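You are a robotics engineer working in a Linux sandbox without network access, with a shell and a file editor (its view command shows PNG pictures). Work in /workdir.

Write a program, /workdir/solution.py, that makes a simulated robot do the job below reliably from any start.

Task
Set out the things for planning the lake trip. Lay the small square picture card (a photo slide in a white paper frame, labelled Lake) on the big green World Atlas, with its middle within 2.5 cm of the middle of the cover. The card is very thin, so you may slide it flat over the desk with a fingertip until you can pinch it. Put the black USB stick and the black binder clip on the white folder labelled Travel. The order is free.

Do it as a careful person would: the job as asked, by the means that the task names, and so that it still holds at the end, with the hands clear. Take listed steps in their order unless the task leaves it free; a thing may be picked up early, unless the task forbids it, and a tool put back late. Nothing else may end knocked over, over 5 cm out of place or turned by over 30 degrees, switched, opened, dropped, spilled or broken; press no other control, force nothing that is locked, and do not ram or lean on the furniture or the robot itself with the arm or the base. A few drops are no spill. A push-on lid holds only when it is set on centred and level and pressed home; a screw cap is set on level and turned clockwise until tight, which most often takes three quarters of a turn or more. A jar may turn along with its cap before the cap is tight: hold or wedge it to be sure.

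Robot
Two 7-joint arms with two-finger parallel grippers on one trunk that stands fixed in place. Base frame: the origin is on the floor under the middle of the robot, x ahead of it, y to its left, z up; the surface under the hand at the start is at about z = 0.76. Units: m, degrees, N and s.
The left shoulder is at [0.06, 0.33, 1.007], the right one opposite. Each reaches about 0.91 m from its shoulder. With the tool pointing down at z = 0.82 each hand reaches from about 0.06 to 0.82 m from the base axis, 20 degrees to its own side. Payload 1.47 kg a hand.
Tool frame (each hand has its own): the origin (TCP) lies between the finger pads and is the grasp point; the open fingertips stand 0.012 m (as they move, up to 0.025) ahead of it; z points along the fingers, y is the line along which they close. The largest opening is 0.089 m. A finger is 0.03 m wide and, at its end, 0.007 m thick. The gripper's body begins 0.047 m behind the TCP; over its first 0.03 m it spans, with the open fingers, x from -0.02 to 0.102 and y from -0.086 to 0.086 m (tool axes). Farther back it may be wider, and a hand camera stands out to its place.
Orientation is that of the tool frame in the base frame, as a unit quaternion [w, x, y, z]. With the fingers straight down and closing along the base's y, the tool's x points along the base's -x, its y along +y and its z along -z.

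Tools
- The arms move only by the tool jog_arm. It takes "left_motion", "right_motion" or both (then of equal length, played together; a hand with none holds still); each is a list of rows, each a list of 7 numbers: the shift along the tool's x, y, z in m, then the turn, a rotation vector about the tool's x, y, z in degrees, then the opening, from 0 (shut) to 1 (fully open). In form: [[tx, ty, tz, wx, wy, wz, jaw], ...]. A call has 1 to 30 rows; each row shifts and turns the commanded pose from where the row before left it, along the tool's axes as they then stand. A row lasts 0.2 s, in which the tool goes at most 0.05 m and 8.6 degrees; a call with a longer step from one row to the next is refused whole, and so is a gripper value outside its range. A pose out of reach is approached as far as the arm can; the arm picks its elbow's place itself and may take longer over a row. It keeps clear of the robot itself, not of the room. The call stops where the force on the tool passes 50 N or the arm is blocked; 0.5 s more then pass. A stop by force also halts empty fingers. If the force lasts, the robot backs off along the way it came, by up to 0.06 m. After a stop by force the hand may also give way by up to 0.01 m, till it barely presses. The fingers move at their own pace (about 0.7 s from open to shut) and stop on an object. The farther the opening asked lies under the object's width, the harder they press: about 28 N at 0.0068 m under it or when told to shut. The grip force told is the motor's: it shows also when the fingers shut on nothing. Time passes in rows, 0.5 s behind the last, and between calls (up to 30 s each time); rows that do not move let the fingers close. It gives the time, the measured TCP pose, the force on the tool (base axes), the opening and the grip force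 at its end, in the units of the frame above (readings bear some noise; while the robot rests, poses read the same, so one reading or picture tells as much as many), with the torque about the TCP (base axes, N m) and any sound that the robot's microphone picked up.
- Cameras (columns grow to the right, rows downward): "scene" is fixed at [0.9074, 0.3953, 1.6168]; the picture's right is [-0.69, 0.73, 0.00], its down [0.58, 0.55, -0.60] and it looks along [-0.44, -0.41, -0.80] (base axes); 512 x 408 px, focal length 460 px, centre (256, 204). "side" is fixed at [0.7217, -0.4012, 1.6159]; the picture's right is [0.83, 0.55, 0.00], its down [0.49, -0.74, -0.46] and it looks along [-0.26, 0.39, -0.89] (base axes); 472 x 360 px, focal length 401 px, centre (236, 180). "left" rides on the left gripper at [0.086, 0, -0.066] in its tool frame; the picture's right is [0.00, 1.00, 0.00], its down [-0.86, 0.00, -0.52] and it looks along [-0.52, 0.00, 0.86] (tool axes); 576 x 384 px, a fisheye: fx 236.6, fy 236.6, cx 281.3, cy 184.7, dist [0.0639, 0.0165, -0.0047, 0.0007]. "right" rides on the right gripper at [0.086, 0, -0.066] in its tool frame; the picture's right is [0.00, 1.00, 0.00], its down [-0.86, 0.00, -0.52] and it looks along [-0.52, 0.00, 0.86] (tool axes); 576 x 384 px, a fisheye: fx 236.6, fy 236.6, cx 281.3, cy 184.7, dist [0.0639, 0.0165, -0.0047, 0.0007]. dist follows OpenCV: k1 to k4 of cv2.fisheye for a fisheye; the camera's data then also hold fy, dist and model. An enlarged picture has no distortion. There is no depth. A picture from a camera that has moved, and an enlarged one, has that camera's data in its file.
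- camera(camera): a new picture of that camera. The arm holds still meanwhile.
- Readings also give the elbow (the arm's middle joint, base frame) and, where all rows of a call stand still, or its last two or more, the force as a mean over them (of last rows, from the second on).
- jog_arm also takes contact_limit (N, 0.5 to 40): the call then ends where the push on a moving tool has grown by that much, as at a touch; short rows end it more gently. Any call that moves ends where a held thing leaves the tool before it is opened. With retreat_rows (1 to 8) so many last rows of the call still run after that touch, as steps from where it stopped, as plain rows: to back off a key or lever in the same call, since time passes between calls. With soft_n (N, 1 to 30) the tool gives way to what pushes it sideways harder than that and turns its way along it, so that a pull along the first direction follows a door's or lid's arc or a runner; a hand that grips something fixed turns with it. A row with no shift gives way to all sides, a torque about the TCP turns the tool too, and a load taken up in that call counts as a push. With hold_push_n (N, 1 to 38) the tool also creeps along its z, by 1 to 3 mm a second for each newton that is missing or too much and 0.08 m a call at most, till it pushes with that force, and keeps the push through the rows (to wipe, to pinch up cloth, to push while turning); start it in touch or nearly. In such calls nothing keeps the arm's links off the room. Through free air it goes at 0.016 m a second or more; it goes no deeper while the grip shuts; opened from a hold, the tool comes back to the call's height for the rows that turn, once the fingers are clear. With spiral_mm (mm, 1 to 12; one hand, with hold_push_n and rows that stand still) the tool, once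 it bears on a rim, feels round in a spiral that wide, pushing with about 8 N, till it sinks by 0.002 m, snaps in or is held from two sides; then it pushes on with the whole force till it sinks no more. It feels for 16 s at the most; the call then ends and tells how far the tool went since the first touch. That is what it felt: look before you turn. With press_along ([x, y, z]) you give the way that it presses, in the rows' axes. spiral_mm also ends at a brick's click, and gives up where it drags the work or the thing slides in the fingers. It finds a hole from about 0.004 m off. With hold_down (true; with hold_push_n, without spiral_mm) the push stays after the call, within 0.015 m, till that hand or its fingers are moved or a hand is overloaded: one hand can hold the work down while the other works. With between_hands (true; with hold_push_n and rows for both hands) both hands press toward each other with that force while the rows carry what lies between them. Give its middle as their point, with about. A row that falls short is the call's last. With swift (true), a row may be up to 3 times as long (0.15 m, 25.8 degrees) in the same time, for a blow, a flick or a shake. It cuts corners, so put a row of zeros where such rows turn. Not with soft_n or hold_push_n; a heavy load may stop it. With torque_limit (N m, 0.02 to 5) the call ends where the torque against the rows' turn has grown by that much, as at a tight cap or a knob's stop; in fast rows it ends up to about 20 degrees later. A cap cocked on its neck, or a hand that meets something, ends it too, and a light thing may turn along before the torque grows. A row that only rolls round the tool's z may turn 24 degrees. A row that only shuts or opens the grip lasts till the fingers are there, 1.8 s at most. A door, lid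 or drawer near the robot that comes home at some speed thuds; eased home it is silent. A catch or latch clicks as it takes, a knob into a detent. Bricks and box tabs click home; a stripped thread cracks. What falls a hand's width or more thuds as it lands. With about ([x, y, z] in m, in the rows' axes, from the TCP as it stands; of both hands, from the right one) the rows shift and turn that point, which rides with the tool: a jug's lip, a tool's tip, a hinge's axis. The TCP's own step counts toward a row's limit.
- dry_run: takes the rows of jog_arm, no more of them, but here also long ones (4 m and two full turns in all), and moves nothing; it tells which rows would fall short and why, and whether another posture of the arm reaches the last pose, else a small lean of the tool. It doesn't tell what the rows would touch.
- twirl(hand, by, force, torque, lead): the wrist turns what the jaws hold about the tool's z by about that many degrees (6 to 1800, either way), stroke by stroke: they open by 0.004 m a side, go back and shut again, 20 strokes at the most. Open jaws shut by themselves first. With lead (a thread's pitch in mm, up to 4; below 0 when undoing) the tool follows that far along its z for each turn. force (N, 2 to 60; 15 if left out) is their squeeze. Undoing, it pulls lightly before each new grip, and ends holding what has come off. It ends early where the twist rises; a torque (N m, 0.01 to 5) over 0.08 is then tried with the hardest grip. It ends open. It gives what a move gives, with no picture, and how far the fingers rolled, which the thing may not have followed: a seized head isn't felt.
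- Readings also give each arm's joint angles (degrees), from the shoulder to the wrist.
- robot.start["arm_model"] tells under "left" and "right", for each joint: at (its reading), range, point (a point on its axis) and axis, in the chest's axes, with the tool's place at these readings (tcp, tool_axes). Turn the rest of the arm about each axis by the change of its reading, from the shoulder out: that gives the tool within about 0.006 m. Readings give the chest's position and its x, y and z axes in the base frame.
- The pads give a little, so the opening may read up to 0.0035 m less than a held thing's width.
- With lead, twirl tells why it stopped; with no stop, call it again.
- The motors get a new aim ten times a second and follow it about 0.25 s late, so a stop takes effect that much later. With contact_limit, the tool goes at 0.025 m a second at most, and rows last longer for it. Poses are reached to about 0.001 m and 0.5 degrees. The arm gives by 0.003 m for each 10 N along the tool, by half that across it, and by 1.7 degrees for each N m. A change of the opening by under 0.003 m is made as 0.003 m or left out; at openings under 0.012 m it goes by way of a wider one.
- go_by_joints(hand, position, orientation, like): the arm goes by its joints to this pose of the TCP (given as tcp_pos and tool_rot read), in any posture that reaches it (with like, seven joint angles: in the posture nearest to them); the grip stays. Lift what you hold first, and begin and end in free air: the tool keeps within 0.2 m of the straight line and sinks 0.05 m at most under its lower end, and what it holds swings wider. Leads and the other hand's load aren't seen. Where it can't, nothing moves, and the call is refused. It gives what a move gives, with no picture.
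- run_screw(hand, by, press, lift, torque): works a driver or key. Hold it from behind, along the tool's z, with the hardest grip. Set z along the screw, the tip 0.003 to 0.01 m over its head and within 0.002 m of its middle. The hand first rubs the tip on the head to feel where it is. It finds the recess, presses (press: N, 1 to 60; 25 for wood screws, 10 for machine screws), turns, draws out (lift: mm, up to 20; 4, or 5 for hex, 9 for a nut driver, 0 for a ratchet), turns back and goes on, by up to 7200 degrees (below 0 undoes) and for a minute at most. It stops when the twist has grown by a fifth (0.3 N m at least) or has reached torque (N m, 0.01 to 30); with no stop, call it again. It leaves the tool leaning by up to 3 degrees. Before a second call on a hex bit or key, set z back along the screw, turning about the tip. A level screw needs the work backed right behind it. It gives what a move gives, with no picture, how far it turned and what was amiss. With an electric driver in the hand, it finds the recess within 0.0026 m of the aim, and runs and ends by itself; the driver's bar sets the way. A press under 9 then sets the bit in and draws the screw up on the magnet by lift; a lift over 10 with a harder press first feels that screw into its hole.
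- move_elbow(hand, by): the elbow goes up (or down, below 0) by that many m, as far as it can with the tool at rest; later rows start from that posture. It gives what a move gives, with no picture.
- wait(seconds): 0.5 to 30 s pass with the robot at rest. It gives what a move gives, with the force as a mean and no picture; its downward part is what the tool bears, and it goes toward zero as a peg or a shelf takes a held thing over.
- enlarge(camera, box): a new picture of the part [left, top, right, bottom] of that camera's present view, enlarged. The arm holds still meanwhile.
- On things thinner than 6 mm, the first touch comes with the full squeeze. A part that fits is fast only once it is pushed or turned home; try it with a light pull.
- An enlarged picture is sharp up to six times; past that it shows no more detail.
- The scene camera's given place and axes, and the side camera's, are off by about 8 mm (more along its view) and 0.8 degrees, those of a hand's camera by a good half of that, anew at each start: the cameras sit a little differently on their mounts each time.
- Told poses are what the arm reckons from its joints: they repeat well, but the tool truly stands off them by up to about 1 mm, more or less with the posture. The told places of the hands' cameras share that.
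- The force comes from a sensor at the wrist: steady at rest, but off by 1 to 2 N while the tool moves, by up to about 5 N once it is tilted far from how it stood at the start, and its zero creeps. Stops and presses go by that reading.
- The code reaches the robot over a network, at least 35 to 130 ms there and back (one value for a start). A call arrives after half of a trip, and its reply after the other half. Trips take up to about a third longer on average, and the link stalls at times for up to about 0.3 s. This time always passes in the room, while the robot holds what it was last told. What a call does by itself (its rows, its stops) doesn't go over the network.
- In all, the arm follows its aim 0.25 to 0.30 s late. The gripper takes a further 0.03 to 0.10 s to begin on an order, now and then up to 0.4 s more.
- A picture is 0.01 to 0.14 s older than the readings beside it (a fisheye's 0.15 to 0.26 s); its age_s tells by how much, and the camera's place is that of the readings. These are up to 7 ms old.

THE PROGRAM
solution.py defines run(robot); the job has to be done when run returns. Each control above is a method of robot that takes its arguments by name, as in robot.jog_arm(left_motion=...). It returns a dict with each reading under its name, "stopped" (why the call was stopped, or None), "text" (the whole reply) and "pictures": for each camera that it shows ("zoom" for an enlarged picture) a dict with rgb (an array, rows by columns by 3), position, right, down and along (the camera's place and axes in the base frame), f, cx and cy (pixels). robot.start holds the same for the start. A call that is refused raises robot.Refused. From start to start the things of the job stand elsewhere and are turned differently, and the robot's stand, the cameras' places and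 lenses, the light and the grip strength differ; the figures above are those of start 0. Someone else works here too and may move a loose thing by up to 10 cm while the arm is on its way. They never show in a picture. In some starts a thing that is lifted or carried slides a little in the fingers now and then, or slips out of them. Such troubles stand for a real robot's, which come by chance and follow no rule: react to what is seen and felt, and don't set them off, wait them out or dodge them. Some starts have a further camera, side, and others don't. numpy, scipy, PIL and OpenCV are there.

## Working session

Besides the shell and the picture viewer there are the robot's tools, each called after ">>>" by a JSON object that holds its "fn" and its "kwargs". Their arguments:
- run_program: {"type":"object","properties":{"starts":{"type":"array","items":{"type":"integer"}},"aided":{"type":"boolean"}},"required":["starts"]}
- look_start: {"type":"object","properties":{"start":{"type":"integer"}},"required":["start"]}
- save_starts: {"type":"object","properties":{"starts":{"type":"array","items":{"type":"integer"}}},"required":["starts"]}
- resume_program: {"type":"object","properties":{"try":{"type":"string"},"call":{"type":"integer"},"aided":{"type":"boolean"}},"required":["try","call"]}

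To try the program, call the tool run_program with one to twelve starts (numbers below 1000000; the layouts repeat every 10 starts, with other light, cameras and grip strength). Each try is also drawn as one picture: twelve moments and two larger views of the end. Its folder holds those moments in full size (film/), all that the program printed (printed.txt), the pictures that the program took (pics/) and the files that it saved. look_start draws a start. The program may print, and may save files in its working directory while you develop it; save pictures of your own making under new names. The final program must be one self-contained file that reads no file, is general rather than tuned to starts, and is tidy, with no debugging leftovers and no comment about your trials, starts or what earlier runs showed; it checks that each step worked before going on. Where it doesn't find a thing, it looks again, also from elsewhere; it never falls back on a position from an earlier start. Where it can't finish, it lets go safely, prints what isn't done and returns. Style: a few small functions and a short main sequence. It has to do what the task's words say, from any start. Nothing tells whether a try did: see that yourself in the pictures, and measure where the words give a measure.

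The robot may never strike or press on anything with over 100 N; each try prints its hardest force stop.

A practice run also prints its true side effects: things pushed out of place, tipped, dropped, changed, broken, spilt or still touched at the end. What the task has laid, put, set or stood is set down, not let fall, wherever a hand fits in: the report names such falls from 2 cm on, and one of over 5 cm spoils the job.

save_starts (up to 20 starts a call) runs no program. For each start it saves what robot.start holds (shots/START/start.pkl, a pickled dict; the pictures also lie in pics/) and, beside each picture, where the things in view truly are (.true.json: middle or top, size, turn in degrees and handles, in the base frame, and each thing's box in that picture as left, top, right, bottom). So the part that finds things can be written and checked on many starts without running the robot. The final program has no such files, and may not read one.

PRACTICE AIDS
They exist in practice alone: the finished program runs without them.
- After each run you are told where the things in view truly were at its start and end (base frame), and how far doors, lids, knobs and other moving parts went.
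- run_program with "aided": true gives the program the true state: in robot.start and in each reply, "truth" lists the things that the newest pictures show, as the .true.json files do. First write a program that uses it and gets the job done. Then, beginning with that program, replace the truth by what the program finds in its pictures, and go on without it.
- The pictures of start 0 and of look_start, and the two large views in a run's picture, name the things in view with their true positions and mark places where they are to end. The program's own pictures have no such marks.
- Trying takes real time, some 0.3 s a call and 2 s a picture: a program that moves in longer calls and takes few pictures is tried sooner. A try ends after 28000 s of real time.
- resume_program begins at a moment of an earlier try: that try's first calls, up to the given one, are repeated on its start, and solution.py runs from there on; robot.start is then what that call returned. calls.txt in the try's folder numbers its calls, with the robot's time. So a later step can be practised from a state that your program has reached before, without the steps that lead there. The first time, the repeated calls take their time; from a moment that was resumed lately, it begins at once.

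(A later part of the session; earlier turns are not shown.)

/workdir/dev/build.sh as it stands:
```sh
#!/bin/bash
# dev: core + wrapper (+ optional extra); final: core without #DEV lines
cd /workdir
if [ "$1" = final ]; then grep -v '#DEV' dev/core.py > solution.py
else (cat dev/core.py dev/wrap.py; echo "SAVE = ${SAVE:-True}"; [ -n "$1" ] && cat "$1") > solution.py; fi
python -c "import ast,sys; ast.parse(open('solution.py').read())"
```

>>> {"fn": "run_program", "kwargs": {"starts": [160,261,362,463,564,665,766,867,968,1069], "aided": false}}

```text
start 160: the program ran to its end; ended at 305 s after 169 calls; force stops 0; side effects: none; picture: runs/020_start160/film.png
truly, at the start (base frame, m): photo slide middle [0.481, 0.04, 0.761], turned -89.0 degrees; book middle [0.47, -0.17, 0.777], turned -90.0 degrees; usb stick middle [0.66, -0.258, 0.764], turned -61.0 degrees; file folder middle [0.7, 0.252, 0.798], turned 58.0 degrees; binder clip middle [0.684, -0.181, 0.768], turned -128.0 degrees; letter middle [0.56, -0.495, 0.787], its own corners [[0.423, -0.418, 0.79], [0.451, -0.605, 0.77], [0.697, -0.572, 0.789], [0.668, -0.385, 0.766]], 100% lying open; stapled manual middle [0.575, -0.46, 0.763], turned -82.0 degrees; monitor middle [0.85, -0.265, 0.975], turned -88.0 degrees; lid middle [0.69, -0.08, 0.799], turned -90.0 degrees; stapled report middle [0.65, 0.27, 0.773], turned -70.0 degrees; file folder middle [0.62, 0.3, 0.764], turned -30.0 degrees; file folder middle [0.66, 0.276, 0.781], turned 14.0 degrees; keyboard middle [0.595, -0.575, 0.778], turned -52.0 degrees; balm jar middle [0.69, -0.08, 0.781], turned -90.0 degrees; stapled report middle [0.69, 0.27, 0.79], turned -30.0 degrees; lid middle [0.725, -0.02, 0.844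], turned -90.0 degrees
truly, at the end (base frame, m): photo slide middle [0.462, -0.171, 0.796], turned -129.0 degrees; book middle [0.47, -0.17, 0.777], turned -90.0 degrees; usb stick middle [0.706, 0.297, 0.807], turned 27.0 degrees; file folder middle [0.7, 0.252, 0.798], turned 58.0 degrees; binder clip middle [0.712, 0.219, 0.811], turned -70.0 degrees; letter middle [0.56, -0.495, 0.787], its own corners [[0.423, -0.418, 0.79], [0.451, -0.605, 0.77], [0.697, -0.572, 0.789], [0.668, -0.385, 0.766]], 100% lying open; stapled manual middle [0.575, -0.46, 0.763], turned -82.0 degrees; keyboard middle [0.595, -0.575, 0.778], turned -52.0 degrees; file folder middle [0.62, 0.3, 0.764], turned -30.0 degrees; file folder middle [0.66, 0.276, 0.781], turned 14.0 degrees; stapled report middle [0.65, 0.27, 0.773], turned -70.0 degrees; keyboard enter key middle [0.635, -0.622, 0.786], slid to -0.0 (shut 0.0, open 0.003); stapled report middle [0.69, 0.27, 0.79], turned -30.0 degrees; legal pad middle [0.52, -0.73, 0.763], turned 10.0 degrees; keyboard print key middle [0.701, -0.613, 0.786], slid to -0.0 (shut 0.0, open 0.003); monitor power key middle [0.811, -0.492, 0.863], slid to -0.0 (shut 0.0, open 0.003)
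truly, parts that move: computer eject key slides from 0 (shut) to 3 (open) mm: -0 at the start, -0 to -0 on the way, -0 at the end; computer backup key slides from 0 (shut) to 3 (open) mm: -0 at the start, -0 to -0 on the way, -0 at the end; keyboard enter key slides from 0 (shut) to 3 (open) mm: -0 at the start, -0 to -0 on the way, -0 at the end; computer power key slides from 0 (shut) to 3 (open) mm: -0 at the start, -0 to -0 on the way, -0 at the end; disc tray slides from 0 (shut) to 140 (open) mm: 0 at the start, 0 to 0 on the way, 0 at the end; keyboard print key slides from 0 (shut) to 3 (open) mm: -0 at the start, -0 to -0 on the way, -0 at the end; telephone talk key slides from 0 (shut) to 3 (open) mm: -0 at the start, -0 to -0 on the way, -0 at the end; telephone erase key slides from 0 (shut) to 3 (open) mm: -0 at the start, -0 to -0 on the way, -0 at the end
Done.

start 261: the program ran to its end; ended at 499 s after 280 calls; force stops 1, the hardest at 50 N; side effects: none; picture: runs/020_start261/film.png
truly, at the start (base frame, m): photo slide middle [0.34, 0.181, 0.761], turned -105.0 degrees; book middle [0.42, -0.17, 0.777], turned -90.0 degrees; usb stick middle [0.624, -0.292, 0.764], turned 82.0 degrees; file folder middle [0.65, 0.252, 0.798], turned 58.0 degrees; binder clip middle [0.616, -0.155, 0.768], turned -29.0 degrees; stapled report middle [0.6, 0.27, 0.773], turned -70.0 degrees; lid middle [0.675, -0.02, 0.844], turned -90.0 degrees; file folder middle [0.61, 0.276, 0.781], turned 14.0 degrees; file folder middle [0.57, 0.3, 0.764], turned -30.0 degrees; stapled report middle [0.64, 0.27, 0.79], turned -30.0 degrees; vitamin bottle middle [0.675, -0.02, 0.804], turned -90.0 degrees; lid middle [0.64, -0.08,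 0.799], turned -90.0 degrees; lid middle [0.77, 0.04, 0.879], turned -90.0 degrees; balm jar middle [0.64, -0.08, 0.781], turned -90.0 degrees; monitor middle [0.8, -0.265, 0.975], turned -88.0 degrees; ink bottle middle [0.77, 0.04, 0.821], turned -90.0 degrees
truly, at the end (base frame, m): photo slide middle [0.419, -0.171, 0.796], turned 149.0 degrees; book middle [0.42, -0.17, 0.777], turned -90.0 degrees; usb stick middle [0.654, 0.296, 0.807], turned 26.0 degrees; file folder middle [0.65, 0.252, 0.798], turned 58.0 degrees; binder clip middle [0.662, 0.22, 0.811], turned -71.0 degrees; letter middle [0.51, -0.495, 0.787], its own corners [[0.373, -0.418, 0.79], [0.401, -0.605, 0.77], [0.647, -0.572, 0.789], [0.618, -0.385, 0.766]], 100% lying open; stapled manual middle [0.525, -0.46, 0.763], turned -82.0 degrees; computer eject key middle [0.637, 0.63, 1.003], slid to -0.0 (shut 0.0, open 0.003); keyboard middle [0.545, -0.575, 0.778], turned -52.0 degrees; file folder middle [0.57, 0.3, 0.764], turned -30.0 degrees; computer backup key middle [0.637, 0.645, 0.95], slid to -0.0 (shut 0.0, open 0.003); file folder middle [0.61, 0.276, 0.781], turned 14.0 degrees; stapled report middle [0.6, 0.27, 0.773], turned -70.0 degrees; keyboard enter key middle [0.585, -0.622, 0.786], slid to -0.0 (shut 0.0, open 0.003); stapled report middle [0.64, 0.27, 0.79], turned -30.0 degrees; computer power key middle [0.637, 0.72, 0.95], slid to -0.0 (shut 0.0, open 0.003)
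truly, parts that move: computer backup key slides from 0 (shut) to 3 (open) mm: -0 at the start, -0 to -0 on the way, -0 at the end; keyboard enter key slides from 0 (shut) to 3 (open) mm: -0 at the start, -0 to -0 on the way, -0 at the end; keyboard print key slides from 0 (shut) to 3 (open) mm: -0 at the start, -0 to -0 on the way, -0 at the end; monitor power key slides from 0 (shut) to 3 (open) mm: -0 at the start, -0 to -0 on the way, -0 at the end; computer eject key slides from 0 (shut) to 3 (open) mm: -0 at the start, -0 to -0 on the way, -0 at the end; computer power key slides from 0 (shut) to 3 (open) mm: -0 at the start, -0 to -0 on the way, -0 at the end; disc tray slides from 0 (shut) to 140 (open) mm: 0 at the start, 0 to 0 on the way, 0 at the end; telephone talk key slides from 0 (shut) to 3 (open) mm: -0 at the start, -0 to -0 on the way, -0 at the end
Trying again: the USB stick is not in the grip
Trying again: stopped in row 9 (left hand): the held thing left the tool
Trying again: stopped in row 10 (left hand): the held thing left the tool
Trying again: the Lake slide is no longer under the hand
Trying again: the slide has slipped
Done.

start 362: the program ran to its end; ended at 350 s after 189 calls; force stops 0; side effects: none; picture: runs/020_start362/film.png
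truly, at the start (base frame, m): photo slide middle [0.496, 0.021, 0.761], turned 60.0 degrees; book middle [0.42, -0.22, 0.777], turned -90.0 degrees; usb stick middle [0.617, -0.356, 0.764], turned 153.0 degrees; file folder middle [0.65, 0.202, 0.798], turned 58.0 degrees; binder clip middle [0.608, -0.253, 0.768], turned -23.0 degrees; lid middle [0.675, -0.07, 0.844], turned -90.0 degrees; stapled report middle [0.6, 0.22, 0.773], turned -70.0 degrees; file folder middle [0.61, 0.226, 0.781], turned 14.0 degrees; letter middle [0.51, -0.545, 0.787], its own corners [[0.373, -0.468, 0.79], [0.401, -0.655, 0.77], [0.647, -0.622, 0.789], [0.618, -0.435, 0.766]], 100% lying open; stapled manual middle [0.525, -0.51, 0.763], turned -82.0 degrees; stapled report middle [0.64, 0.22, 0.79], turned -30.0 degrees; file folder middle [0.57, 0.25, 0.764], turned -30.0 degrees; vitamin bottle middle [0.675, -0.07, 0.804], turned -90.0 degrees; lid middle [0.64, -0.13, 0.799], turned -90.0 degrees; monitor middle [0.8, -0.315, 0.975], turned -88.0 degrees; lid middle [0.77, -0.01, 0.879], turned -90.0 degrees
truly, at the end (base frame, m): photo slide middle [0.425, -0.217, 0.796], turned -2.0 degrees; book middle [0.42, -0.22, 0.777], turned -90.0 degrees; usb stick middle [0.641, 0.243, 0.807], turned -159.0 degrees; file folder middle [0.65, 0.202, 0.798], turned 58.0 degrees; binder clip middle [0.661, 0.17, 0.811], turned -75.0 degrees; computer eject key middle [0.637, 0.58, 1.003], slid to -0.0 (shut 0.0, open 0.003); letter middle [0.51, -0.545, 0.787], its own corners [[0.373, -0.468, 0.79], [0.401, -0.655, 0.77], [0.647, -0.622, 0.789], [0.618, -0.435, 0.766]], 100% lying open; computer backup key middle [0.637, 0.595, 0.95], slid to -0.0 (shut 0.0, open 0.003);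 stapled manual middle [0.525, -0.51, 0.763], turned -82.0 degrees; keyboard middle [0.545, -0.625, 0.778], turned -52.0 degrees; computer power key middle [0.637, 0.67, 0.95], slid to -0.0 (shut 0.0, open 0.003); file folder middle [0.57, 0.25, 0.764], turned -30.0 degrees; disc tray middle [0.695, 0.63, 1.031], slid to 0.0 (shut 0.0, open 0.14); file folder middle [0.61, 0.226, 0.781], turned 14.0 degrees; stapled report middle [0.6, 0.22, 0.773], turned -70.0 degrees; stapled report middle [0.64, 0.22, 0.79], turned -30.0 degrees
truly, parts that move: computer backup key slides from 0 (shut) to 3 (open) mm: -0 at the start, -0 to -0 on the way, -0 at the end; disc tray slides from 0 (shut) to 140 (open) mm: 0 at the start, 0 to 0 on the way, 0 at the end; keyboard enter key slides from 0 (shut) to 3 (open) mm: -0 at the start, -0 to -0 on the way, -0 at the end; computer eject key slides from 0 (shut) to 3 (open) mm: -0 at the start, -0 to -0 on the way, -0 at the end; computer power key slides from 0 (shut) to 3 (open) mm: -0 at the start, -0 to -0 on the way, -0 at the end; keyboard print key slides from 0 (shut) to 3 (open) mm: -0 at the start, -0 to -0 on the way, -0 at the end; telephone talk key slides from 0 (shut) to 3 (open) mm: -0 at the start, -0 to -0 on the way, -0 at the end; telephone hash key slides from 0 (shut) to 3 (open) mm: -0 at the start, -0 to -0 on the way, -0 at the end
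Done.

start 463: the program ran to its end; ended at 296 s after 172 calls; force stops 0; side effects: none; picture: runs/020_start463/film.png
truly, at the start (base frame, m): photo slide middle [0.48, 0.011, 0.761], turned -13.0 degrees; book middle [0.47, -0.22, 0.777], turned -90.0 degrees; usb stick middle [0.668, -0.306, 0.764], turned 67.0 degrees; file folder middle [0.7, 0.202, 0.798], turned 58.0 degrees; binder clip middle [0.672, -0.205, 0.768], turned -32.0 degrees; letter middle [0.56, -0.545, 0.787], its own corners [[0.423, -0.468, 0.79], [0.451, -0.655, 0.77], [0.697, -0.622, 0.789], [0.668, -0.435, 0.766]], 100% lying open; stapled manual middle [0.575, -0.51, 0.763], turned -82.0 degrees; stapled report middle [0.65, 0.22, 0.773], turned -70.0 degrees; file folder middle [0.62, 0.25, 0.764], turned -30.0 degrees; file folder middle [0.66, 0.226, 0.781], turned 14.0 degrees; monitor middle [0.85, -0.315, 0.975], turned -88.0 degrees; stapled report middle [0.69, 0.22, 0.79], turned -30.0 degrees; lid middle [0.69, -0.13, 0.799], turned -90.0 degrees; balm jar middle [0.69, -0.13, 0.781], turned -90.0 degrees; lid middle [0.725, -0.07, 0.844], turned -90.0 degrees; keyboard middle [0.595, -0.625, 0.778], turned -52.0 degrees
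truly, at the end (base frame, m): photo slide middle [0.462, -0.215, 0.796], turned -56.0 degrees; book middle [0.47, -0.22, 0.777], turned -90.0 degrees; usb stick middle [0.701, 0.25, 0.807], turned 22.0 degrees; file folder middle [0.7, 0.202, 0.798], turned 58.0 degrees; binder clip middle [0.71, 0.169, 0.811], turned -74.0 degrees; letter middle [0.56, -0.545, 0.787], its own corners [[0.423, -0.468, 0.79], [0.451, -0.655, 0.77], [0.697, -0.622, 0.789], [0.668, -0.435, 0.766]], 100% lying open; stapled manual middle [0.575, -0.51, 0.763], turned -82.0 degrees; computer backup key middle [0.687, 0.595, 0.95], slid to -0.0 (shut 0.0, open 0.003); keyboard middle [0.595, -0.625, 0.778], turned -52.0 degrees; file folder middle [0.62, 0.25, 0.764], turned -30.0 degrees; computer power key middle [0.687, 0.67, 0.95], slid to -0.0 (shut 0.0, open 0.003); file folder middle [0.66, 0.226, 0.781], turned 14.0 degrees; stapled report middle [0.65, 0.22, 0.773], turned -70.0 degrees; keyboard enter key middle [0.635, -0.672, 0.786], slid to -0.0 (shut 0.0, open 0.003); stapled report middle [0.69, 0.22, 0.79], turned -30.0 degrees; monitor middle [0.85, -0.315, 0.975], turned -88.0 degrees
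truly, parts that move: computer eject key slides from 0 (shut) to 3 (open) mm: -0 at the start, -0 to -0 on the way, -0 at the end; computer backup key slides from 0 (shut) to 3 (open) mm: -0 at the start, -0 to -0 on the way, -0 at the end; computer power key slides from 0 (shut) to 3 (open) mm: -0 at the start, -0 to -0 on the way, -0 at the end; disc tray slides from 0 (shut) to 140 (open) mm: 0 at the start, 0 to 0 on the way, 0 at the end; keyboard enter key slides from 0 (shut) to 3 (open) mm: -0 at the start, -0 to -0 on the way, -0 at the end; telephone talk key slides from 0 (shut) to 3 (open) mm: -0 at the start, -0 to -0 on the way, -0 at the end; telephone hash key slides from 0 (shut) to 3 (open) mm: -0 at the start, -0 to -0 on the way, -0 at the end; telephone zero key slides from 0 (shut) to 3 (open) mm: -0 at the start, -0 to -0 on the way, -0 at the end
Trying again: the slide has slipped
Done.

start 564: the program ran to its end; ended at 320 s after 172 calls; force stops 0; side effects: none; picture: runs/020_start564/film.png
truly, at the start (base frame, m): photo slide middle [0.342, 0.011, 0.761], turned 32.0 degrees; book middle [0.42, -0.22, 0.777], turned -90.0 degrees; usb stick middle [0.62, -0.373, 0.764], turned -175.0 degrees; file folder middle [0.65, 0.202, 0.798], turned 58.0 degrees; binder clip middle [0.623, -0.282, 0.768], turned -156.0 degrees; monitor middle [0.8, -0.315, 0.975], turned -88.0 degrees; lid middle [0.675, -0.07, 0.844], turned -90.0 degrees; lid middle [0.64, -0.13, 0.799], turned -90.0 degrees; letter middle [0.51, -0.545, 0.787], its own corners [[0.373, -0.468, 0.79], [0.401, -0.655, 0.77], [0.647, -0.622, 0.789], [0.618, -0.435, 0.766]], 100% lying open; stapled manual middle [0.525, -0.51, 0.763], turned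 -82.0 degrees; balm jar middle [0.64, -0.13, 0.781], turned -90.0 degrees; stapled report middle [0.6, 0.22, 0.773], turned -70.0 degrees; file folder middle [0.61, 0.226, 0.781], turned 14.0 degrees; file folder middle [0.57, 0.25, 0.764], turned -30.0 degrees; vitamin bottle middle [0.675, -0.07, 0.804], turned -90.0 degrees; stapled report middle [0.64, 0.22, 0.79], turned -30.0 degrees
truly, at the end (base frame, m): photo slide middle [0.418, -0.219, 0.796], turned -28.0 degrees; book middle [0.42, -0.22, 0.777], turned -90.0 degrees; usb stick middle [0.643, 0.239, 0.807], turned -159.0 degrees; file folder middle [0.65, 0.202, 0.798], turned 58.0 degrees; binder clip middle [0.663, 0.166, 0.811], turned -76.0 degrees; computer eject key middle [0.637, 0.58, 1.003], slid to -0.0 (shut 0.0, open 0.003); letter middle [0.51, -0.545, 0.787], its own corners [[0.373, -0.468, 0.79], [0.401, -0.655, 0.77], [0.647, -0.622, 0.789], [0.618, -0.435, 0.766]], 100% lying open; stapled manual middle [0.525, -0.51, 0.763], turned -82.0 degrees; keyboard middle [0.545, -0.625, 0.778], turned -52.0 degrees; file folder middle [0.57, 0.25, 0.764], turned -30.0 degrees; disc tray middle [0.695, 0.63, 1.031], slid to 0.0 (shut 0.0, open 0.14); file folder middle [0.61, 0.226, 0.781], turned 14.0 degrees; stapled report middle [0.6, 0.22, 0.773], turned -70.0 degrees; stapled report middle [0.64, 0.22, 0.79], turned -30.0 degrees; monitor middle [0.8, -0.315, 0.975], turned -88.0 degrees; keyboard enter key middle [0.585, -0.672, 0.786], slid to -0.0 (shut 0.0, open 0.003)
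truly, parts that move: computer eject key slides from 0 (shut) to 3 (open) mm: -0 at the start, -0 to -0 on the way, -0 at the end; computer backup key slides from 0 (shut) to 3 (open) mm: -0 at the start, -0 to -0 on the way, -0 at the end; computer power key slides from 0 (shut) to 3 (open) mm: -0 at the start, -0 to -0 on the way, -0 at the end; disc tray slides from 0 (shut) to 140 (open) mm: 0 at the start, 0 to 0 on the way, 0 at the end; keyboard enter key slides from 0 (shut) to 3 (open) mm: -0 at the start, -0 to -0 on the way, -0 at the end; keyboard print key slides from 0 (shut) to 3 (open) mm: -0 at the start, -0 to -0 on the way, -0 at the end; telephone talk key slides from 0 (shut) to 3 (open) mm: -0 at the start, -0 to -0 on the way, -0 at the end; telephone hash key slides from 0 (shut) to 3 (open) mm: -0 at the start, -0 to -0 on the way, -0 at the end
Done.

start 665: the program ran to its end; ended at 347 s after 183 calls; force stops 0; side effects: none; picture: runs/020_start665/film.png
truly, at the start (base frame, m): photo slide middle [0.455, 0.007, 0.761], turned 42.0 degrees; book middle [0.42, -0.22, 0.777], turned -90.0 degrees; usb stick middle [0.63, -0.354, 0.764], turned 107.0 degrees; file folder middle [0.65, 0.202, 0.798], turned 58.0 degrees; binder clip middle [0.62, -0.22, 0.768], turned -70.0 degrees; letter middle [0.51, -0.545, 0.787], its own corners [[0.373, -0.468, 0.79], [0.401, -0.655, 0.77], [0.647, -0.622, 0.789], [0.618, -0.435, 0.766]], 100% lying open; stapled manual middle [0.525, -0.51, 0.763], turned -82.0 degrees; monitor middle [0.8, -0.315, 0.975], turned -88.0 degrees; file folder middle [0.61, 0.226, 0.781], turned 14.0 degrees; stapled report middle [0.6, 0.22, 0.773], turned -70.0 degrees; file folder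 middle [0.57, 0.25, 0.764], turned -30.0 degrees; stapled report middle [0.64, 0.22, 0.79], turned -30.0 degrees; keyboard middle [0.545, -0.625, 0.778], turned -52.0 degrees; lid middle [0.64, -0.13, 0.799], turned -90.0 degrees; lid middle [0.675, -0.07, 0.844], turned -90.0 degrees; balm jar middle [0.64, -0.13, 0.781], turned -90.0 degrees
truly, at the end (base frame, m): photo slide middle [0.42, -0.218, 0.796], turned -18.0 degrees; book middle [0.42, -0.22, 0.777], turned -90.0 degrees; usb stick middle [0.641, 0.238, 0.807], turned -159.0 degrees; file folder middle [0.65, 0.202, 0.798], turned 58.0 degrees; binder clip middle [0.662, 0.164, 0.811], turned -77.0 degrees; computer eject key middle [0.636, 0.58, 1.003], slid to -0.0 (shut 0.0, open 0.003); letter middle [0.51, -0.545, 0.787], its own corners [[0.373, -0.468, 0.79], [0.401, -0.655, 0.77], [0.647, -0.622, 0.789], [0.618, -0.435, 0.766]], 100% lying open; computer backup key middle [0.636, 0.595, 0.95], slid to -0.0 (shut 0.0, open 0.003); stapled manual middle [0.525, -0.51, 0.763], turned -82.0 degrees; keyboard middle [0.545, -0.625, 0.778], turned -52.0 degrees; computer power key middle [0.636, 0.67, 0.95], slid to -0.0 (shut 0.0, open 0.003); file folder middle [0.57, 0.25, 0.764], turned -30.0 degrees; disc tray middle [0.695, 0.63, 1.031], slid to 0.0 (shut 0.0, open 0.14); file folder middle [0.61, 0.226, 0.781], turned 14.0 degrees; stapled report middle [0.6, 0.22, 0.773], turned -70.0 degrees; stapled report middle [0.64, 0.22, 0.79], turned -30.0 degrees
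truly, parts that move: computer eject key slides from 0 (shut) to 3 (open) mm: -0 at the start, -0 to -0 on the way, -0 at the end; computer backup key slides from 0 (shut) to 3 (open) mm: -0 at the start, -0 to -0 on the way, -0 at the end; computer power key slides from 0 (shut) to 3 (open) mm: -0 at the start, -0 to -0 on the way, -0 at the end; disc tray slides from 0 (shut) to 140 (open) mm: 0 at the start, 0 to 0 on the way, 0 at the end; keyboard enter key slides from 0 (shut) to 3 (open) mm: -0 at the start, -0 to -0 on the way, -0 at the end; telephone talk key slides from 0 (shut) to 3 (open) mm: -0 at the start, -0 to -0 on the way, -0 at the end; telephone hash key slides from 0 (shut) to 3 (open) mm: -0 at the start, -0 to -0 on the way, -0 at the end; telephone zero key slides from 0 (shut) to 3 (open) mm: -0 at the start, -0 to -0 on the way, -0 at the end
Trying again: the USB stick is no longer under the hand
Done.

start 766: the program ran to its end; ended at 295 s after 175 calls; force stops 0; side effects: none; picture: runs/020_start766/film.png
truly, at the start (base frame, m): photo slide middle [0.496, 0.108, 0.761], turned -125.0 degrees; book middle [0.47, -0.12, 0.777], turned -90.0 degrees; usb stick middle [0.694, -0.144, 0.764], turned -53.0 degrees; file folder middle [0.7, 0.302, 0.798], turned 58.0 degrees; binder clip middle [0.656, 0.07, 0.768], turned -77.0 degrees; file folder middle [0.62, 0.35, 0.764], turned -30.0 degrees; file folder middle [0.66, 0.326, 0.781], turned 14.0 degrees; stapled report middle [0.65, 0.32, 0.773], turned -70.0 degrees; stapled report middle [0.69, 0.32, 0.79], turned -30.0 degrees; lid middle [0.69, -0.03, 0.799], turned -90.0 degrees; balm jar middle [0.69, -0.03, 0.781], turned -90.0 degrees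; lid middle [0.725, 0.03, 0.844], turned -90.0 degrees; monitor middle [0.85, -0.215, 0.975], turned -88.0 degrees; vitamin bottle middle [0.725, 0.03, 0.804], turned -90.0 degrees; stapled manual middle [0.575, -0.41, 0.763], turned -82.0 degrees; letter middle [0.56, -0.445, 0.787], its own corners [[0.423, -0.368, 0.79], [0.451, -0.555, 0.77], [0.697, -0.522, 0.789], [0.668, -0.335, 0.766]], 100% lying open
truly, at the end (base frame, m): photo slide middle [0.476, -0.118, 0.796], turned 176.0 degrees; book middle [0.47, -0.12, 0.777], turned -90.0 degrees; usb stick middle [0.703, 0.348, 0.807], turned 31.0 degrees; file folder middle [0.7, 0.302, 0.798], turned 58.0 degrees; binder clip middle [0.711, 0.27, 0.811], turned -66.0 degrees; letter middle [0.56, -0.445, 0.787], its own corners [[0.423, -0.368, 0.79], [0.451, -0.555, 0.77], [0.697, -0.522, 0.789], [0.668, -0.335, 0.766]], 100% lying open; stapled manual middle [0.575, -0.41, 0.763], turned -82.0 degrees; keyboard middle [0.595, -0.525, 0.778], turned -52.0 degrees; file folder middle [0.62, 0.35, 0.764], turned -30.0 degrees; keyboard enter key middle [0.635, -0.572, 0.786], slid to -0.0 (shut 0.0, open 0.003); file folder middle [0.66, 0.326, 0.781], turned 14.0 degrees; stapled report middle [0.65, 0.32, 0.773], turned -70.0 degrees; stapled report middle [0.69, 0.32, 0.79], turned -30.0 degrees; legal pad middle [0.52, -0.68, 0.763], turned 10.0 degrees; keyboard print key middle [0.701, -0.563, 0.786], slid to -0.0 (shut 0.0, open 0.003); monitor power key middle [0.811, -0.442, 0.863], slid to -0.0 (shut 0.0, open 0.003)
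truly, parts that move: computer eject key slides from 0 (shut) to 3 (open) mm: -0 at the start, -0 to -0 on the way, -0 at the end; keyboard enter key slides from 0 (shut) to 3 (open) mm: -0 at the start, -0 to -0 on the way, -0 at the end; computer backup key slides from 0 (shut) to 3 (open) mm: -0 at the start, -0 to -0 on the way, -0 at the end; keyboard print key slides from 0 (shut) to 3 (open) mm: -0 at the start, -0 to -0 on the way, -0 at the end; telephone talk key slides from 0 (shut) to 3 (open) mm: -0 at the start, -0 to -0 on the way, -0 at the end; telephone erase key slides from 0 (shut) to 3 (open) mm: -0 at the start, -0 to -0 on the way, -0 at the end; telephone play key slides from 0 (shut) to 3 (open) mm: -0 at the start, -0 to -0 on the way, -0 at the end; keyboard tray slides from 0 (shut) to 280 (open) mm: 0 at the start, 0 to 0 on the way, 0 at the end
Trying again: the USB stick is no longer under the hand
Trying again: stopped in row 12 (right hand): the held thing left the tool
Done.

start 867: the program ran to its end; ended at 339 s after 181 calls; force stops 0; side effects: none; picture: runs/020_start867/film.png
truly, at the start (base frame, m): photo slide middle [0.608, 0.008, 0.761], turned -6.0 degrees; book middle [0.47, -0.22, 0.777], turned -90.0 degrees; usb stick middle [0.709, -0.266, 0.764], turned 78.0 degrees; file folder middle [0.7, 0.202, 0.798], turned 58.0 degrees; binder clip middle [0.672, -0.193, 0.768], turned -124.0 degrees; lid middle [0.69, -0.13, 0.799], turned -90.0 degrees; balm jar middle [0.69, -0.13, 0.781], turned -90.0 degrees; lid middle [0.725, -0.07, 0.844], turned -90.0 degrees; vitamin bottle middle [0.725, -0.07, 0.804], turned -90.0 degrees; file folder middle [0.62, 0.25, 0.764], turned -30.0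 degrees; stapled report middle [0.65, 0.22, 0.773], turned -70.0 degrees; monitor middle [0.85, -0.315, 0.975], turned -88.0 degrees; file folder middle [0.66, 0.226, 0.781], turned 14.0 degrees; stapled manual middle [0.575, -0.51, 0.763], turned -82.0 degrees; stapled report middle [0.69, 0.22, 0.79], turned -30.0 degrees; letter middle [0.56, -0.545, 0.787], its own corners [[0.423, -0.468, 0.79], [0.451, -0.655, 0.77], [0.697, -0.622, 0.789], [0.668, -0.435, 0.766]], 100% lying open
truly, at the end (base frame, m): photo slide middle [0.476, -0.228, 0.796], turned -64.0 degrees; book middle [0.47, -0.22, 0.777], turned -90.0 degrees; usb stick middle [0.704, 0.245, 0.807], turned 22.0 degrees; file folder middle [0.7, 0.202, 0.798], turned 58.0 degrees; binder clip middle [0.713, 0.167, 0.811], turned -75.0 degrees; letter middle [0.56, -0.545, 0.787], its own corners [[0.423, -0.468, 0.79], [0.451, -0.655, 0.77], [0.697, -0.622, 0.789], [0.668, -0.435, 0.766]], 100% lying open; stapled manual middle [0.575, -0.51, 0.763], turned -82.0 degrees; keyboard middle [0.595, -0.625, 0.778], turned -52.0 degrees; file folder middle [0.62, 0.25, 0.764], turned -30.0 degrees; file folder middle [0.66, 0.226, 0.781], turned 14.0 degrees; stapled report middle [0.65, 0.22, 0.773], turned -70.0 degrees; keyboard enter key middle [0.635, -0.672, 0.786], slid to -0.0 (shut 0.0, open 0.003); stapled report middle [0.69, 0.22, 0.79], turned -30.0 degrees; monitor middle [0.85, -0.315, 0.975], turned -88.0 degrees
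truly, parts that move: computer eject key slides from 0 (shut) to 3 (open) mm: -0 at the start, -0 to -0 on the way, -0 at the end; computer backup key slides from 0 (shut) to 3 (open) mm: -0 at the start, -0 to -0 on the way, -0 at the end; computer power key slides from 0 (shut) to 3 (open) mm: -0 at the start, -0 to -0 on the way, -0 at the end; disc tray slides from 0 (shut) to 140 (open) mm: 0 at the start, 0 to 0 on the way, 0 at the end; keyboard enter key slides from 0 (shut) to 3 (open) mm: -0 at the start, -0 to -0 on the way, -0 at the end; telephone talk key slides from 0 (shut) to 3 (open) mm: -0 at the start, -0 to -0 on the way, -0 at the end; telephone hash key slides from 0 (shut) to 3 (open) mm: -0 at the start, -0 to -0 on the way, -0 at the end; telephone zero key slides from 0 (shut) to 3 (open) mm: -0 at the start, -0 to -0 on the way, -0 at the end
Done.

start 968: the program ran to its end; ended at 364 s after 204 calls; force stops 0; side effects: none; picture: runs/020_start968/film.png
truly, at the start (base frame, m): photo slide middle [0.402, 0.008, 0.761], turned -153.0 degrees; book middle [0.47, -0.22, 0.777], turned -90.0 degrees; usb stick middle [0.713, -0.347, 0.764], turned -78.0 degrees; file folder middle [0.7, 0.202, 0.798], turned 58.0 degrees; binder clip middle [0.67, -0.22, 0.768], turned -70.0 degrees; lid middle [0.725, -0.07, 0.844], turned -90.0 degrees; stapled report middle [0.65, 0.22, 0.773], turned -70.0 degrees; file folder middle [0.66, 0.226, 0.781], turned 14.0 degrees; file folder middle [0.62, 0.25, 0.764], turned -30.0 degrees; letter middle [0.56, -0.545, 0.787], its own corners [[0.423, -0.468, 0.79], [0.451, -0.655, 0.77], [0.697, -0.622, 0.789], [0.668, -0.435, 0.766]], 100% lying open; stapled report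 middle [0.69, 0.22, 0.79], turned -30.0 degrees; stapled manual middle [0.575, -0.51, 0.763], turned -82.0 degrees; vitamin bottle middle [0.725, -0.07, 0.804], turned -90.0 degrees; lid middle [0.69, -0.13, 0.799], turned -90.0 degrees; lid middle [0.82, -0.01, 0.879], turned -90.0 degrees; balm jar middle [0.69, -0.13, 0.781], turned -90.0 degrees
truly, at the end (base frame, m): photo slide middle [0.468, -0.22, 0.796], turned 147.0 degrees; book middle [0.47, -0.22, 0.777], turned -90.0 degrees; usb stick middle [0.703, 0.246, 0.807], turned 22.0 degrees; file folder middle [0.7, 0.202, 0.798], turned 58.0 degrees; binder clip middle [0.711, 0.168, 0.811], turned -75.0 degrees; letter middle [0.56, -0.545, 0.787], its own corners [[0.423, -0.468, 0.79], [0.451, -0.655, 0.77], [0.697, -0.622, 0.789], [0.668, -0.435, 0.766]], 100% lying open; computer eject key middle [0.686, 0.58, 1.003], slid to -0.0 (shut 0.0, open 0.003); stapled manual middle [0.575, -0.51, 0.763], turned -82.0 degrees; computer backup key middle [0.686, 0.595, 0.95], slid to -0.0 (shut 0.0, open 0.003); keyboard middle [0.595, -0.625, 0.778], turned -52.0 degrees; file folder middle [0.62, 0.25, 0.764], turned -30.0 degrees; computer power key middle [0.686, 0.67, 0.95], slid to -0.0 (shut 0.0, open 0.003); file folder middle [0.66, 0.226, 0.781], turned 14.0 degrees; stapled report middle [0.65, 0.22, 0.773], turned -70.0 degrees; keyboard enter key middle [0.636, -0.672, 0.786], slid to -0.0 (shut 0.0, open 0.003); stapled report middle [0.69, 0.22, 0.79], turned -30.0 degrees
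truly, parts that move: computer eject key slides from 0 (shut) to 3 (open) mm: -0 at the start, -0 to -0 on the way, -0 at the end; computer backup key slides from 0 (shut) to 3 (open) mm: -0 at the start, -0 to -0 on the way, -0 at the end; computer power key slides from 0 (shut) to 3 (open) mm: -0 at the start, -0 to -0 on the way, -0 at the end; disc tray slides from 0 (shut) to 140 (open) mm: 0 at the start, 0 to 0 on the way, 0 at the end; keyboard enter key slides from 0 (shut) to 3 (open) mm: -0 at the start, -0 to -0 on the way, -0 at the end; telephone talk key slides from 0 (shut) to 3 (open) mm: -0 at the start, -0 to -0 on the way, -0 at the end; telephone hash key slides from 0 (shut) to 3 (open) mm: -0 at the start, -0 to -0 on the way, -0 at the end; telephone zero key slides from 0 (shut) to 3 (open) mm: -0 at the start, -0 to -0 on the way, -0 at the end
Trying again: the USB stick is not in the grip
Done.

start 1069: the program ran to its end; ended at 350 s after 198 calls; force stops 0; side effects: none; picture: runs/020_start1069/film.png
truly, at the start (base frame, m): photo slide middle [0.553, -0.021, 0.761], turned -95.0 degrees; book middle [0.47, -0.22, 0.777], turned -90.0 degrees; usb stick middle [0.714, -0.338, 0.764], turned -78.0 degrees; file folder middle [0.7, 0.202, 0.798], turned 58.0 degrees; binder clip middle [0.67, -0.22, 0.768], turned -70.0 degrees; stapled report middle [0.65, 0.22, 0.773], turned -70.0 degrees; file folder middle [0.62, 0.25, 0.764], turned -30.0 degrees; file folder middle [0.66, 0.226, 0.781], turned 14.0 degrees; stapled report middle [0.69, 0.22, 0.79], turned -30.0 degrees; lid middle [0.725, -0.07, 0.844], turned -90.0 degrees; lid middle [0.69, -0.13, 0.799], turned -90.0 degrees; vitamin bottle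 middle [0.725, -0.07, 0.804], turned -90.0 degrees; monitor middle [0.85, -0.315, 0.975], turned -88.0 degrees; balm jar middle [0.69, -0.13, 0.781], turned -90.0 degrees; lid middle [0.82, -0.01, 0.879], turned -90.0 degrees; stapled manual middle [0.575, -0.51, 0.763], turned -82.0 degrees
truly, at the end (base frame, m): photo slide middle [0.475, -0.226, 0.796], turned -154.0 degrees; book middle [0.47, -0.22, 0.777], turned -90.0 degrees; usb stick middle [0.699, 0.249, 0.807], turned 23.0 degrees; file folder middle [0.7, 0.202, 0.798], turned 58.0 degrees; binder clip middle [0.708, 0.169, 0.811], turned -75.0 degrees; letter middle [0.56, -0.545, 0.787], its own corners [[0.423, -0.468, 0.79], [0.451, -0.655, 0.77], [0.697, -0.622, 0.789], [0.668, -0.435, 0.766]], 100% lying open; stapled manual middle [0.575, -0.51, 0.763], turned -82.0 degrees; computer backup key middle [0.687, 0.595, 0.95], slid to -0.0 (shut 0.0, open 0.003); keyboard middle [0.595, -0.625, 0.778], turned -52.0 degrees; file folder middle [0.62, 0.25, 0.764], turned -30.0 degrees; computer power key middle [0.687, 0.67, 0.95], slid to -0.0 (shut 0.0, open 0.003); file folder middle [0.66, 0.226, 0.781], turned 14.0 degrees; stapled report middle [0.65, 0.22, 0.773], turned -70.0 degrees; keyboard enter key middle [0.635, -0.672, 0.786], slid to -0.0 (shut 0.0, open 0.003); stapled report middle [0.69, 0.22, 0.79], turned -30.0 degrees; monitor middle [0.85, -0.315, 0.975], turned -88.0 degrees
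truly, parts that move: computer eject key slides from 0 (shut) to 3 (open) mm: -0 at the start, -0 to -0 on the way, -0 at the end; computer backup key slides from 0 (shut) to 3 (open) mm: -0 at the start, -0 to -0 on the way, -0 at the end; computer power key slides from 0 (shut) to 3 (open) mm: -0 at the start, -0 to -0 on the way, -0 at the end; disc tray slides from 0 (shut) to 140 (open) mm: 0 at the start, 0 to 0 on the way, 0 at the end; keyboard enter key slides from 0 (shut) to 3 (open) mm: -0 at the start, -0 to -0 on the way, -0 at the end; telephone talk key slides from 0 (shut) to 3 (open) mm: -0 at the start, -0 to -0 on the way, -0 at the end; telephone hash key slides from 0 (shut) to 3 (open) mm: -0 at the start, -0 to -0 on the way, -0 at the end; telephone zero key slides from 0 (shut) to 3 (open) mm: -0 at the start, -0 to -0 on the way, -0 at the end
Trying again: stopped in row 14 (right hand): the held thing left the tool
Done.
```

```bash
cd /workdir; ls runs/020_start463 runs/020_start463/film; wc -l runs/020_start463/calls.txt; sed -n 128,150p runs/020_start463/calls.txt | cut -c1-200; echo; for s in 261 766 1069; do echo == $s; grep -nE "left the tool|passed|50 N|force on the tool (pass|exceed)" runs/020_start$s/calls.txt | cut -c1-220; done
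```

```text
runs/020_start463:
calls.txt
film
film.png
pics
printed.txt
solution.py

runs/020_start463/film:
00_0s.png
01_20s.png
02_37s.png
03_62s.png
04_82s.png
05_99s.png
06_121s.png
07_146s.png
08_172s.png
09_218s.png
10_261s.png
11_296s.png
172 runs/020_start463/calls.txt
128 226.0 s jog_arm
129 232.2 s jog_arm
130 233.7 s jog_arm
131 234.7 s jog_arm
132 235.8 s wait
133 235.8 s enlarge
134 236.7 s jog_arm
135 237.7 s wait
136 237.8 s enlarge
137 239.0 s jog_arm
138 240.3 s jog_arm
139 245.8 s go_by_joints
140 246.8 s jog_arm
141 247.8 s jog_arm
142 250.4 s jog_arm
143 253.0 s jog_arm
144 254.2 s jog_arm
145 254.9 s jog_arm
146 256.3 s jog_arm
147 257.7 s jog_arm
148 260.8 s jog_arm
149 261.7 s jog_arm
150 266.3 s jog_arm

== 261
== 766
== 1069
```

View /workdir/runs/020_start261/film.png

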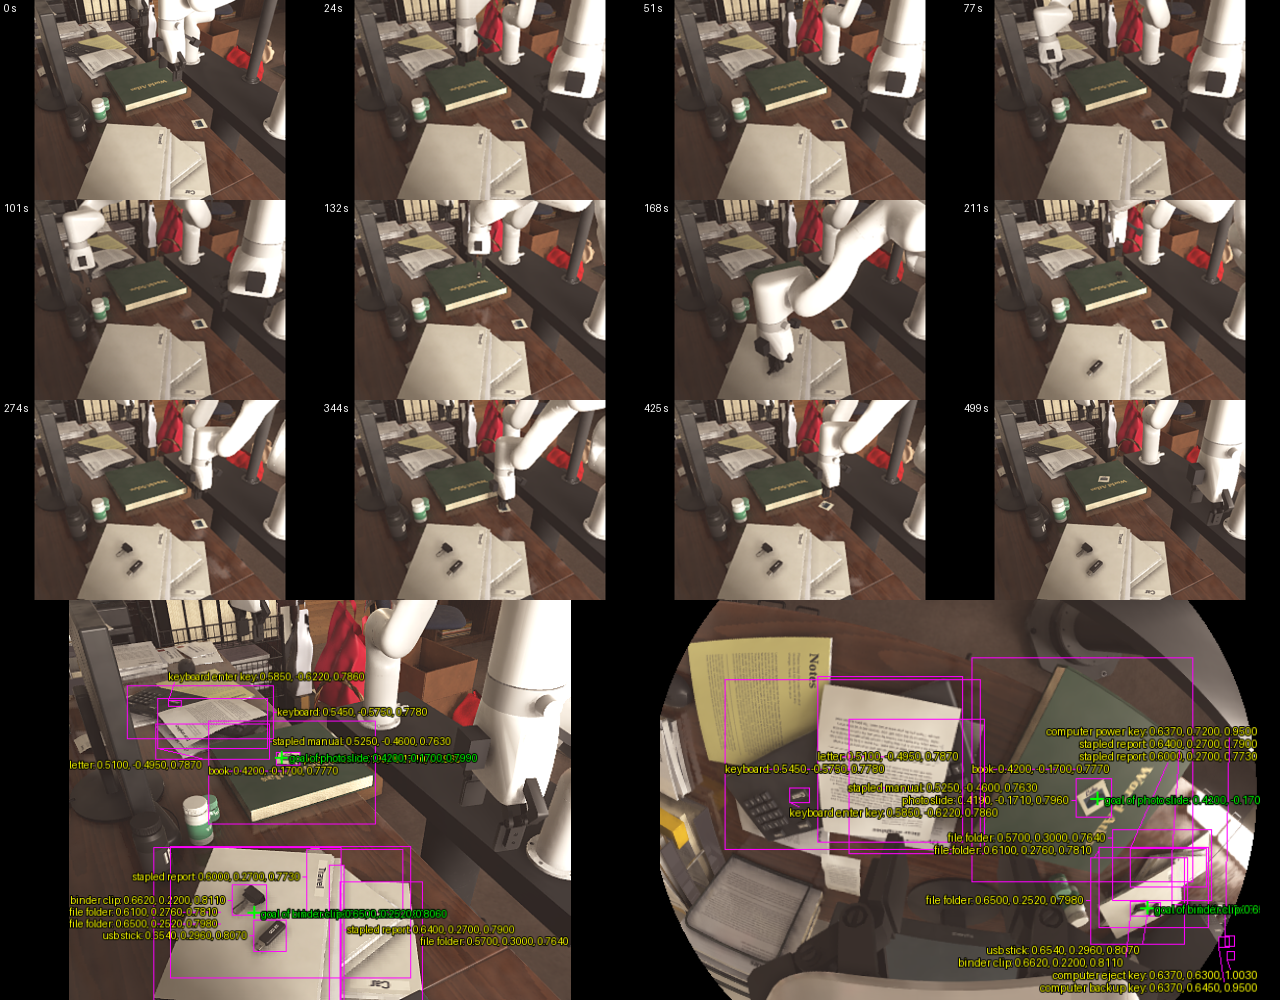

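```bash
cd /workdir; cp solution.py dev/final_020.py; dev/build.sh; cut -c1-150 runs/016_start35/log.txt | grep -E "grip<pinch|lay_down|PRINT|LOC.*Lake" | head -24
```

```text
   LOC pic12 Lake slide score=0.89 xy=[0.4549 0.0057] z=0.760 yaw=42 ERR=[-0.1 -1.3] 0
   LOC pic13 Lake slide score=0.92 xy=[0.4556 0.0057] z=0.760 yaw=41 ERR=[ 0.6 -1.3] -1
   LOC pic14 Lake slide score=0.92 xy=[0.3246 0.0088] z=0.760 yaw=41 ERR=[ 0.6 -1.2] 0
   LOC pic15 Lake slide score=0.93 xy=[0.3246 0.0088] z=0.760 yaw=41 ERR=[ 0.6 -1.2] 0
66 t=103.3 L grip<pinch<advance_to_atlas p=[0.3337 0.009  0.9299] F=[0.2 0.  0.2] w=0.0399 q=[15, -8, 34, 131, 5, 56, -134]
72 t=117.1 L grip<pinch<advance_to_atlas p=[0.2889 0.0164 0.7698] F=[-0.9  1.   0. ] w=0.0012 q=[34, 30, -4, 164, 141, 92, 83]
73 t=117.8 L lay_down<advance_to_atlas p=[0.2969 0.0169 0.7865] F=[-0.4  1.6 -1.9] w=0.0012 q=[34, 24, -4, 165, 141, 88, 86]
74 t=119.2 L lay_down<advance_to_atlas p=[0.3394 0.0162 0.8407] F=[-0.1  1.1 -1.1] w=0.0012 q=[39, -3, -2, 155, 115, 38, 122]
75 t=120.6 L lay_down<advance_to_atlas p=[0.3682 0.0161 0.8648] F=[ 0.3  1.  -0.6] w=0.0012 q=[36, -1, -3, 143, 66, 40, 150]
76 t=123.3 L lay_down<advance_to_atlas p=[ 0.3972 -0.19    0.8645] F=[0.7 1.  0.4] w=0.0 q=[47, 33, 0, 95, 43, 56, 162] STOP stopped in row 11 (left h
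PRINT Trying again: the slide has slipped
   LOC pic16 Lake slide score=0.89 xy=[ 0.4061 -0.1926] z=0.795 yaw=171 ERR=[-0.9 -1.6] 0
   LOC pic17 Lake slide score=0.87 xy=[ 0.4079 -0.1905] z=0.795 yaw=171 ERR=[0.9 0.5] 0
   LOC pic18 Lake slide score=0.92 xy=[ 0.4183 -0.2212] z=0.795 yaw=170 ERR=[-0.7 -2.2] -1
PRINT True
```

>>> {"fn": "run_program", "kwargs": {"starts": [463,261], "aided": true}}

```text
start 463: the program ran to its end; ended at 314 s after 177 calls; force stops 0; side effects: none; picture: runs/021_start463/film.png
truly, at the start (base frame, m): photo slide middle [0.48, 0.011, 0.761], turned -13.0 degrees; book middle [0.47, -0.22, 0.777], turned -90.0 degrees; usb stick middle [0.668, -0.306, 0.764], turned 67.0 degrees; file folder middle [0.7, 0.202, 0.798], turned 58.0 degrees; binder clip middle [0.672, -0.205, 0.768], turned -32.0 degrees; letter middle [0.56, -0.545, 0.787], its own corners [[0.423, -0.468, 0.79], [0.451, -0.655, 0.77], [0.697, -0.622, 0.789], [0.668, -0.435, 0.766]], 100% lying open; stapled manual middle [0.575, -0.51, 0.763], turned -82.0 degrees; stapled report middle [0.65, 0.22, 0.773], turned -70.0 degrees; file folder middle [0.62, 0.25, 0.764], turned -30.0 degrees; file folder middle [0.66, 0.226, 0.781], turned 14.0 degrees; monitor middle [0.85, -0.315, 0.975], turned -88.0 degrees; stapled report middle [0.69, 0.22, 0.79], turned -30.0 degrees; lid middle [0.69, -0.13, 0.799], turned -90.0 degrees; balm jar middle [0.69, -0.13, 0.781], turned -90.0 degrees; lid middle [0.725, -0.07, 0.844], turned -90.0 degrees; keyboard middle [0.595, -0.625, 0.778], turned -52.0 degrees
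truly, at the end (base frame, m): photo slide middle [0.476, -0.222, 0.796], turned -79.0 degrees; book middle [0.47, -0.22, 0.777], turned -90.0 degrees; usb stick middle [0.702, 0.248, 0.807], turned 22.0 degrees; file folder middle [0.7, 0.202, 0.798], turned 58.0 degrees; binder clip middle [0.708, 0.169, 0.811], turned -74.0 degrees; letter middle [0.56, -0.545, 0.787], its own corners [[0.423, -0.468, 0.79], [0.451, -0.655, 0.77], [0.697, -0.622, 0.789], [0.668, -0.435, 0.766]], 100% lying open; stapled manual middle [0.575, -0.51, 0.763], turned -82.0 degrees; computer backup key middle [0.687, 0.595, 0.95], slid to -0.0 (shut 0.0, open 0.003); keyboard middle [0.595, -0.625, 0.778], turned -52.0 degrees; file folder middle [0.62, 0.25, 0.764], turned -30.0 degrees; computer power key middle [0.687, 0.67, 0.95], slid to -0.0 (shut 0.0, open 0.003); file folder middle [0.66, 0.226, 0.781], turned 14.0 degrees; stapled report middle [0.65, 0.22, 0.773], turned -70.0 degrees; keyboard enter key middle [0.635, -0.672, 0.786], slid to -0.0 (shut 0.0, open 0.003); stapled report middle [0.69, 0.22, 0.79], turned -30.0 degrees; monitor middle [0.85, -0.315, 0.975], turned -88.0 degrees
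truly, parts that move: computer eject key slides from 0 (shut) to 3 (open) mm: -0 at the start, -0 to -0 on the way, -0 at the end; computer backup key slides from 0 (shut) to 3 (open) mm: -0 at the start, -0 to -0 on the way, -0 at the end; computer power key slides from 0 (shut) to 3 (open) mm: -0 at the start, -0 to -0 on the way, -0 at the end; disc tray slides from 0 (shut) to 140 (open) mm: 0 at the start, 0 to 0 on the way, 0 at the end; keyboard enter key slides from 0 (shut) to 3 (open) mm: -0 at the start, -0 to -0 on the way, -0 at the end; telephone talk key slides from 0 (shut) to 3 (open) mm: -0 at the start, -0 to -0 on the way, -0 at the end; telephone hash key slides from 0 (shut) to 3 (open) mm: -0 at the start, -0 to -0 on the way, -0 at the end; telephone zero key slides from 0 (shut) to 3 (open) mm: -0 at the start, -0 to -0 on the way, -0 at the end
[314.5] Done.

start 261: the program ran to its end; ended at 361 s after 195 calls; force stops 0; side effects: none; picture: runs/021_start261/film.png
truly, at the start (base frame, m): photo slide middle [0.34, 0.181, 0.761], turned -105.0 degrees; book middle [0.42, -0.17, 0.777], turned -90.0 degrees; usb stick middle [0.624, -0.292, 0.764], turned 82.0 degrees; file folder middle [0.65, 0.252, 0.798], turned 58.0 degrees; binder clip middle [0.616, -0.155, 0.768], turned -29.0 degrees; stapled report middle [0.6, 0.27, 0.773], turned -70.0 degrees; lid middle [0.675, -0.02, 0.844], turned -90.0 degrees; file folder middle [0.61, 0.276, 0.781], turned 14.0 degrees; file folder middle [0.57, 0.3, 0.764], turned -30.0 degrees; stapled report middle [0.64, 0.27, 0.79], turned -30.0 degrees; vitamin bottle middle [0.675, -0.02, 0.804], turned -90.0 degrees; lid middle [0.64, -0.08, 0.799], turned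 -90.0 degrees; lid middle [0.77, 0.04, 0.879], turned -90.0 degrees; balm jar middle [0.64, -0.08, 0.781], turned -90.0 degrees; monitor middle [0.8, -0.265, 0.975], turned -88.0 degrees; ink bottle middle [0.77, 0.04, 0.821], turned -90.0 degrees
truly, at the end (base frame, m): photo slide middle [0.423, -0.173, 0.796], turned -168.0 degrees; book middle [0.42, -0.17, 0.777], turned -90.0 degrees; usb stick middle [0.653, 0.296, 0.807], turned 26.0 degrees; file folder middle [0.65, 0.252, 0.798], turned 58.0 degrees; binder clip middle [0.662, 0.219, 0.811], turned -71.0 degrees; letter middle [0.51, -0.495, 0.787], its own corners [[0.373, -0.418, 0.79], [0.401, -0.605, 0.77], [0.647, -0.572, 0.789], [0.618, -0.385, 0.766]], 100% lying open; stapled manual middle [0.525, -0.46, 0.763], turned -82.0 degrees; computer eject key middle [0.637, 0.63, 1.003], slid to -0.0 (shut 0.0, open 0.003); keyboard middle [0.545, -0.575, 0.778], turned -52.0 degrees; file folder middle [0.57, 0.3, 0.764], turned -30.0 degrees; computer backup key middle [0.637, 0.645, 0.95], slid to -0.0 (shut 0.0, open 0.003); file folder middle [0.61, 0.276, 0.781], turned 14.0 degrees; stapled report middle [0.6, 0.27, 0.773], turned -70.0 degrees; keyboard enter key middle [0.585, -0.622, 0.786], slid to -0.0 (shut 0.0, open 0.003); stapled report middle [0.64, 0.27, 0.79], turned -30.0 degrees; computer power key middle [0.637, 0.72, 0.95], slid to -0.0 (shut 0.0, open 0.003)
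truly, parts that move: computer backup key slides from 0 (shut) to 3 (open) mm: -0 at the start, -0 to -0 on the way, -0 at the end; keyboard enter key slides from 0 (shut) to 3 (open) mm: -0 at the start, -0 to -0 on the way, -0 at the end; keyboard print key slides from 0 (shut) to 3 (open) mm: -0 at the start, -0 to -0 on the way, -0 at the end; monitor power key slides from 0 (shut) to 3 (open) mm: -0 at the start, -0 to -0 on the way, -0 at the end; computer eject key slides from 0 (shut) to 3 (open) mm: -0 at the start, -0 to -0 on the way, -0 at the end; computer power key slides from 0 (shut) to 3 (open) mm: -0 at the start, -0 to -0 on the way, -0 at the end; disc tray slides from 0 (shut) to 140 (open) mm: 0 at the start, 0 to 0 on the way, 0 at the end; telephone talk key slides from 0 (shut) to 3 (open) mm: -0 at the start, -0 to -0 on the way, -0 at the end
[121.3] Trying again: stopped in row 4 (left hand): the held thing left the tool
[361.3] Done.
```

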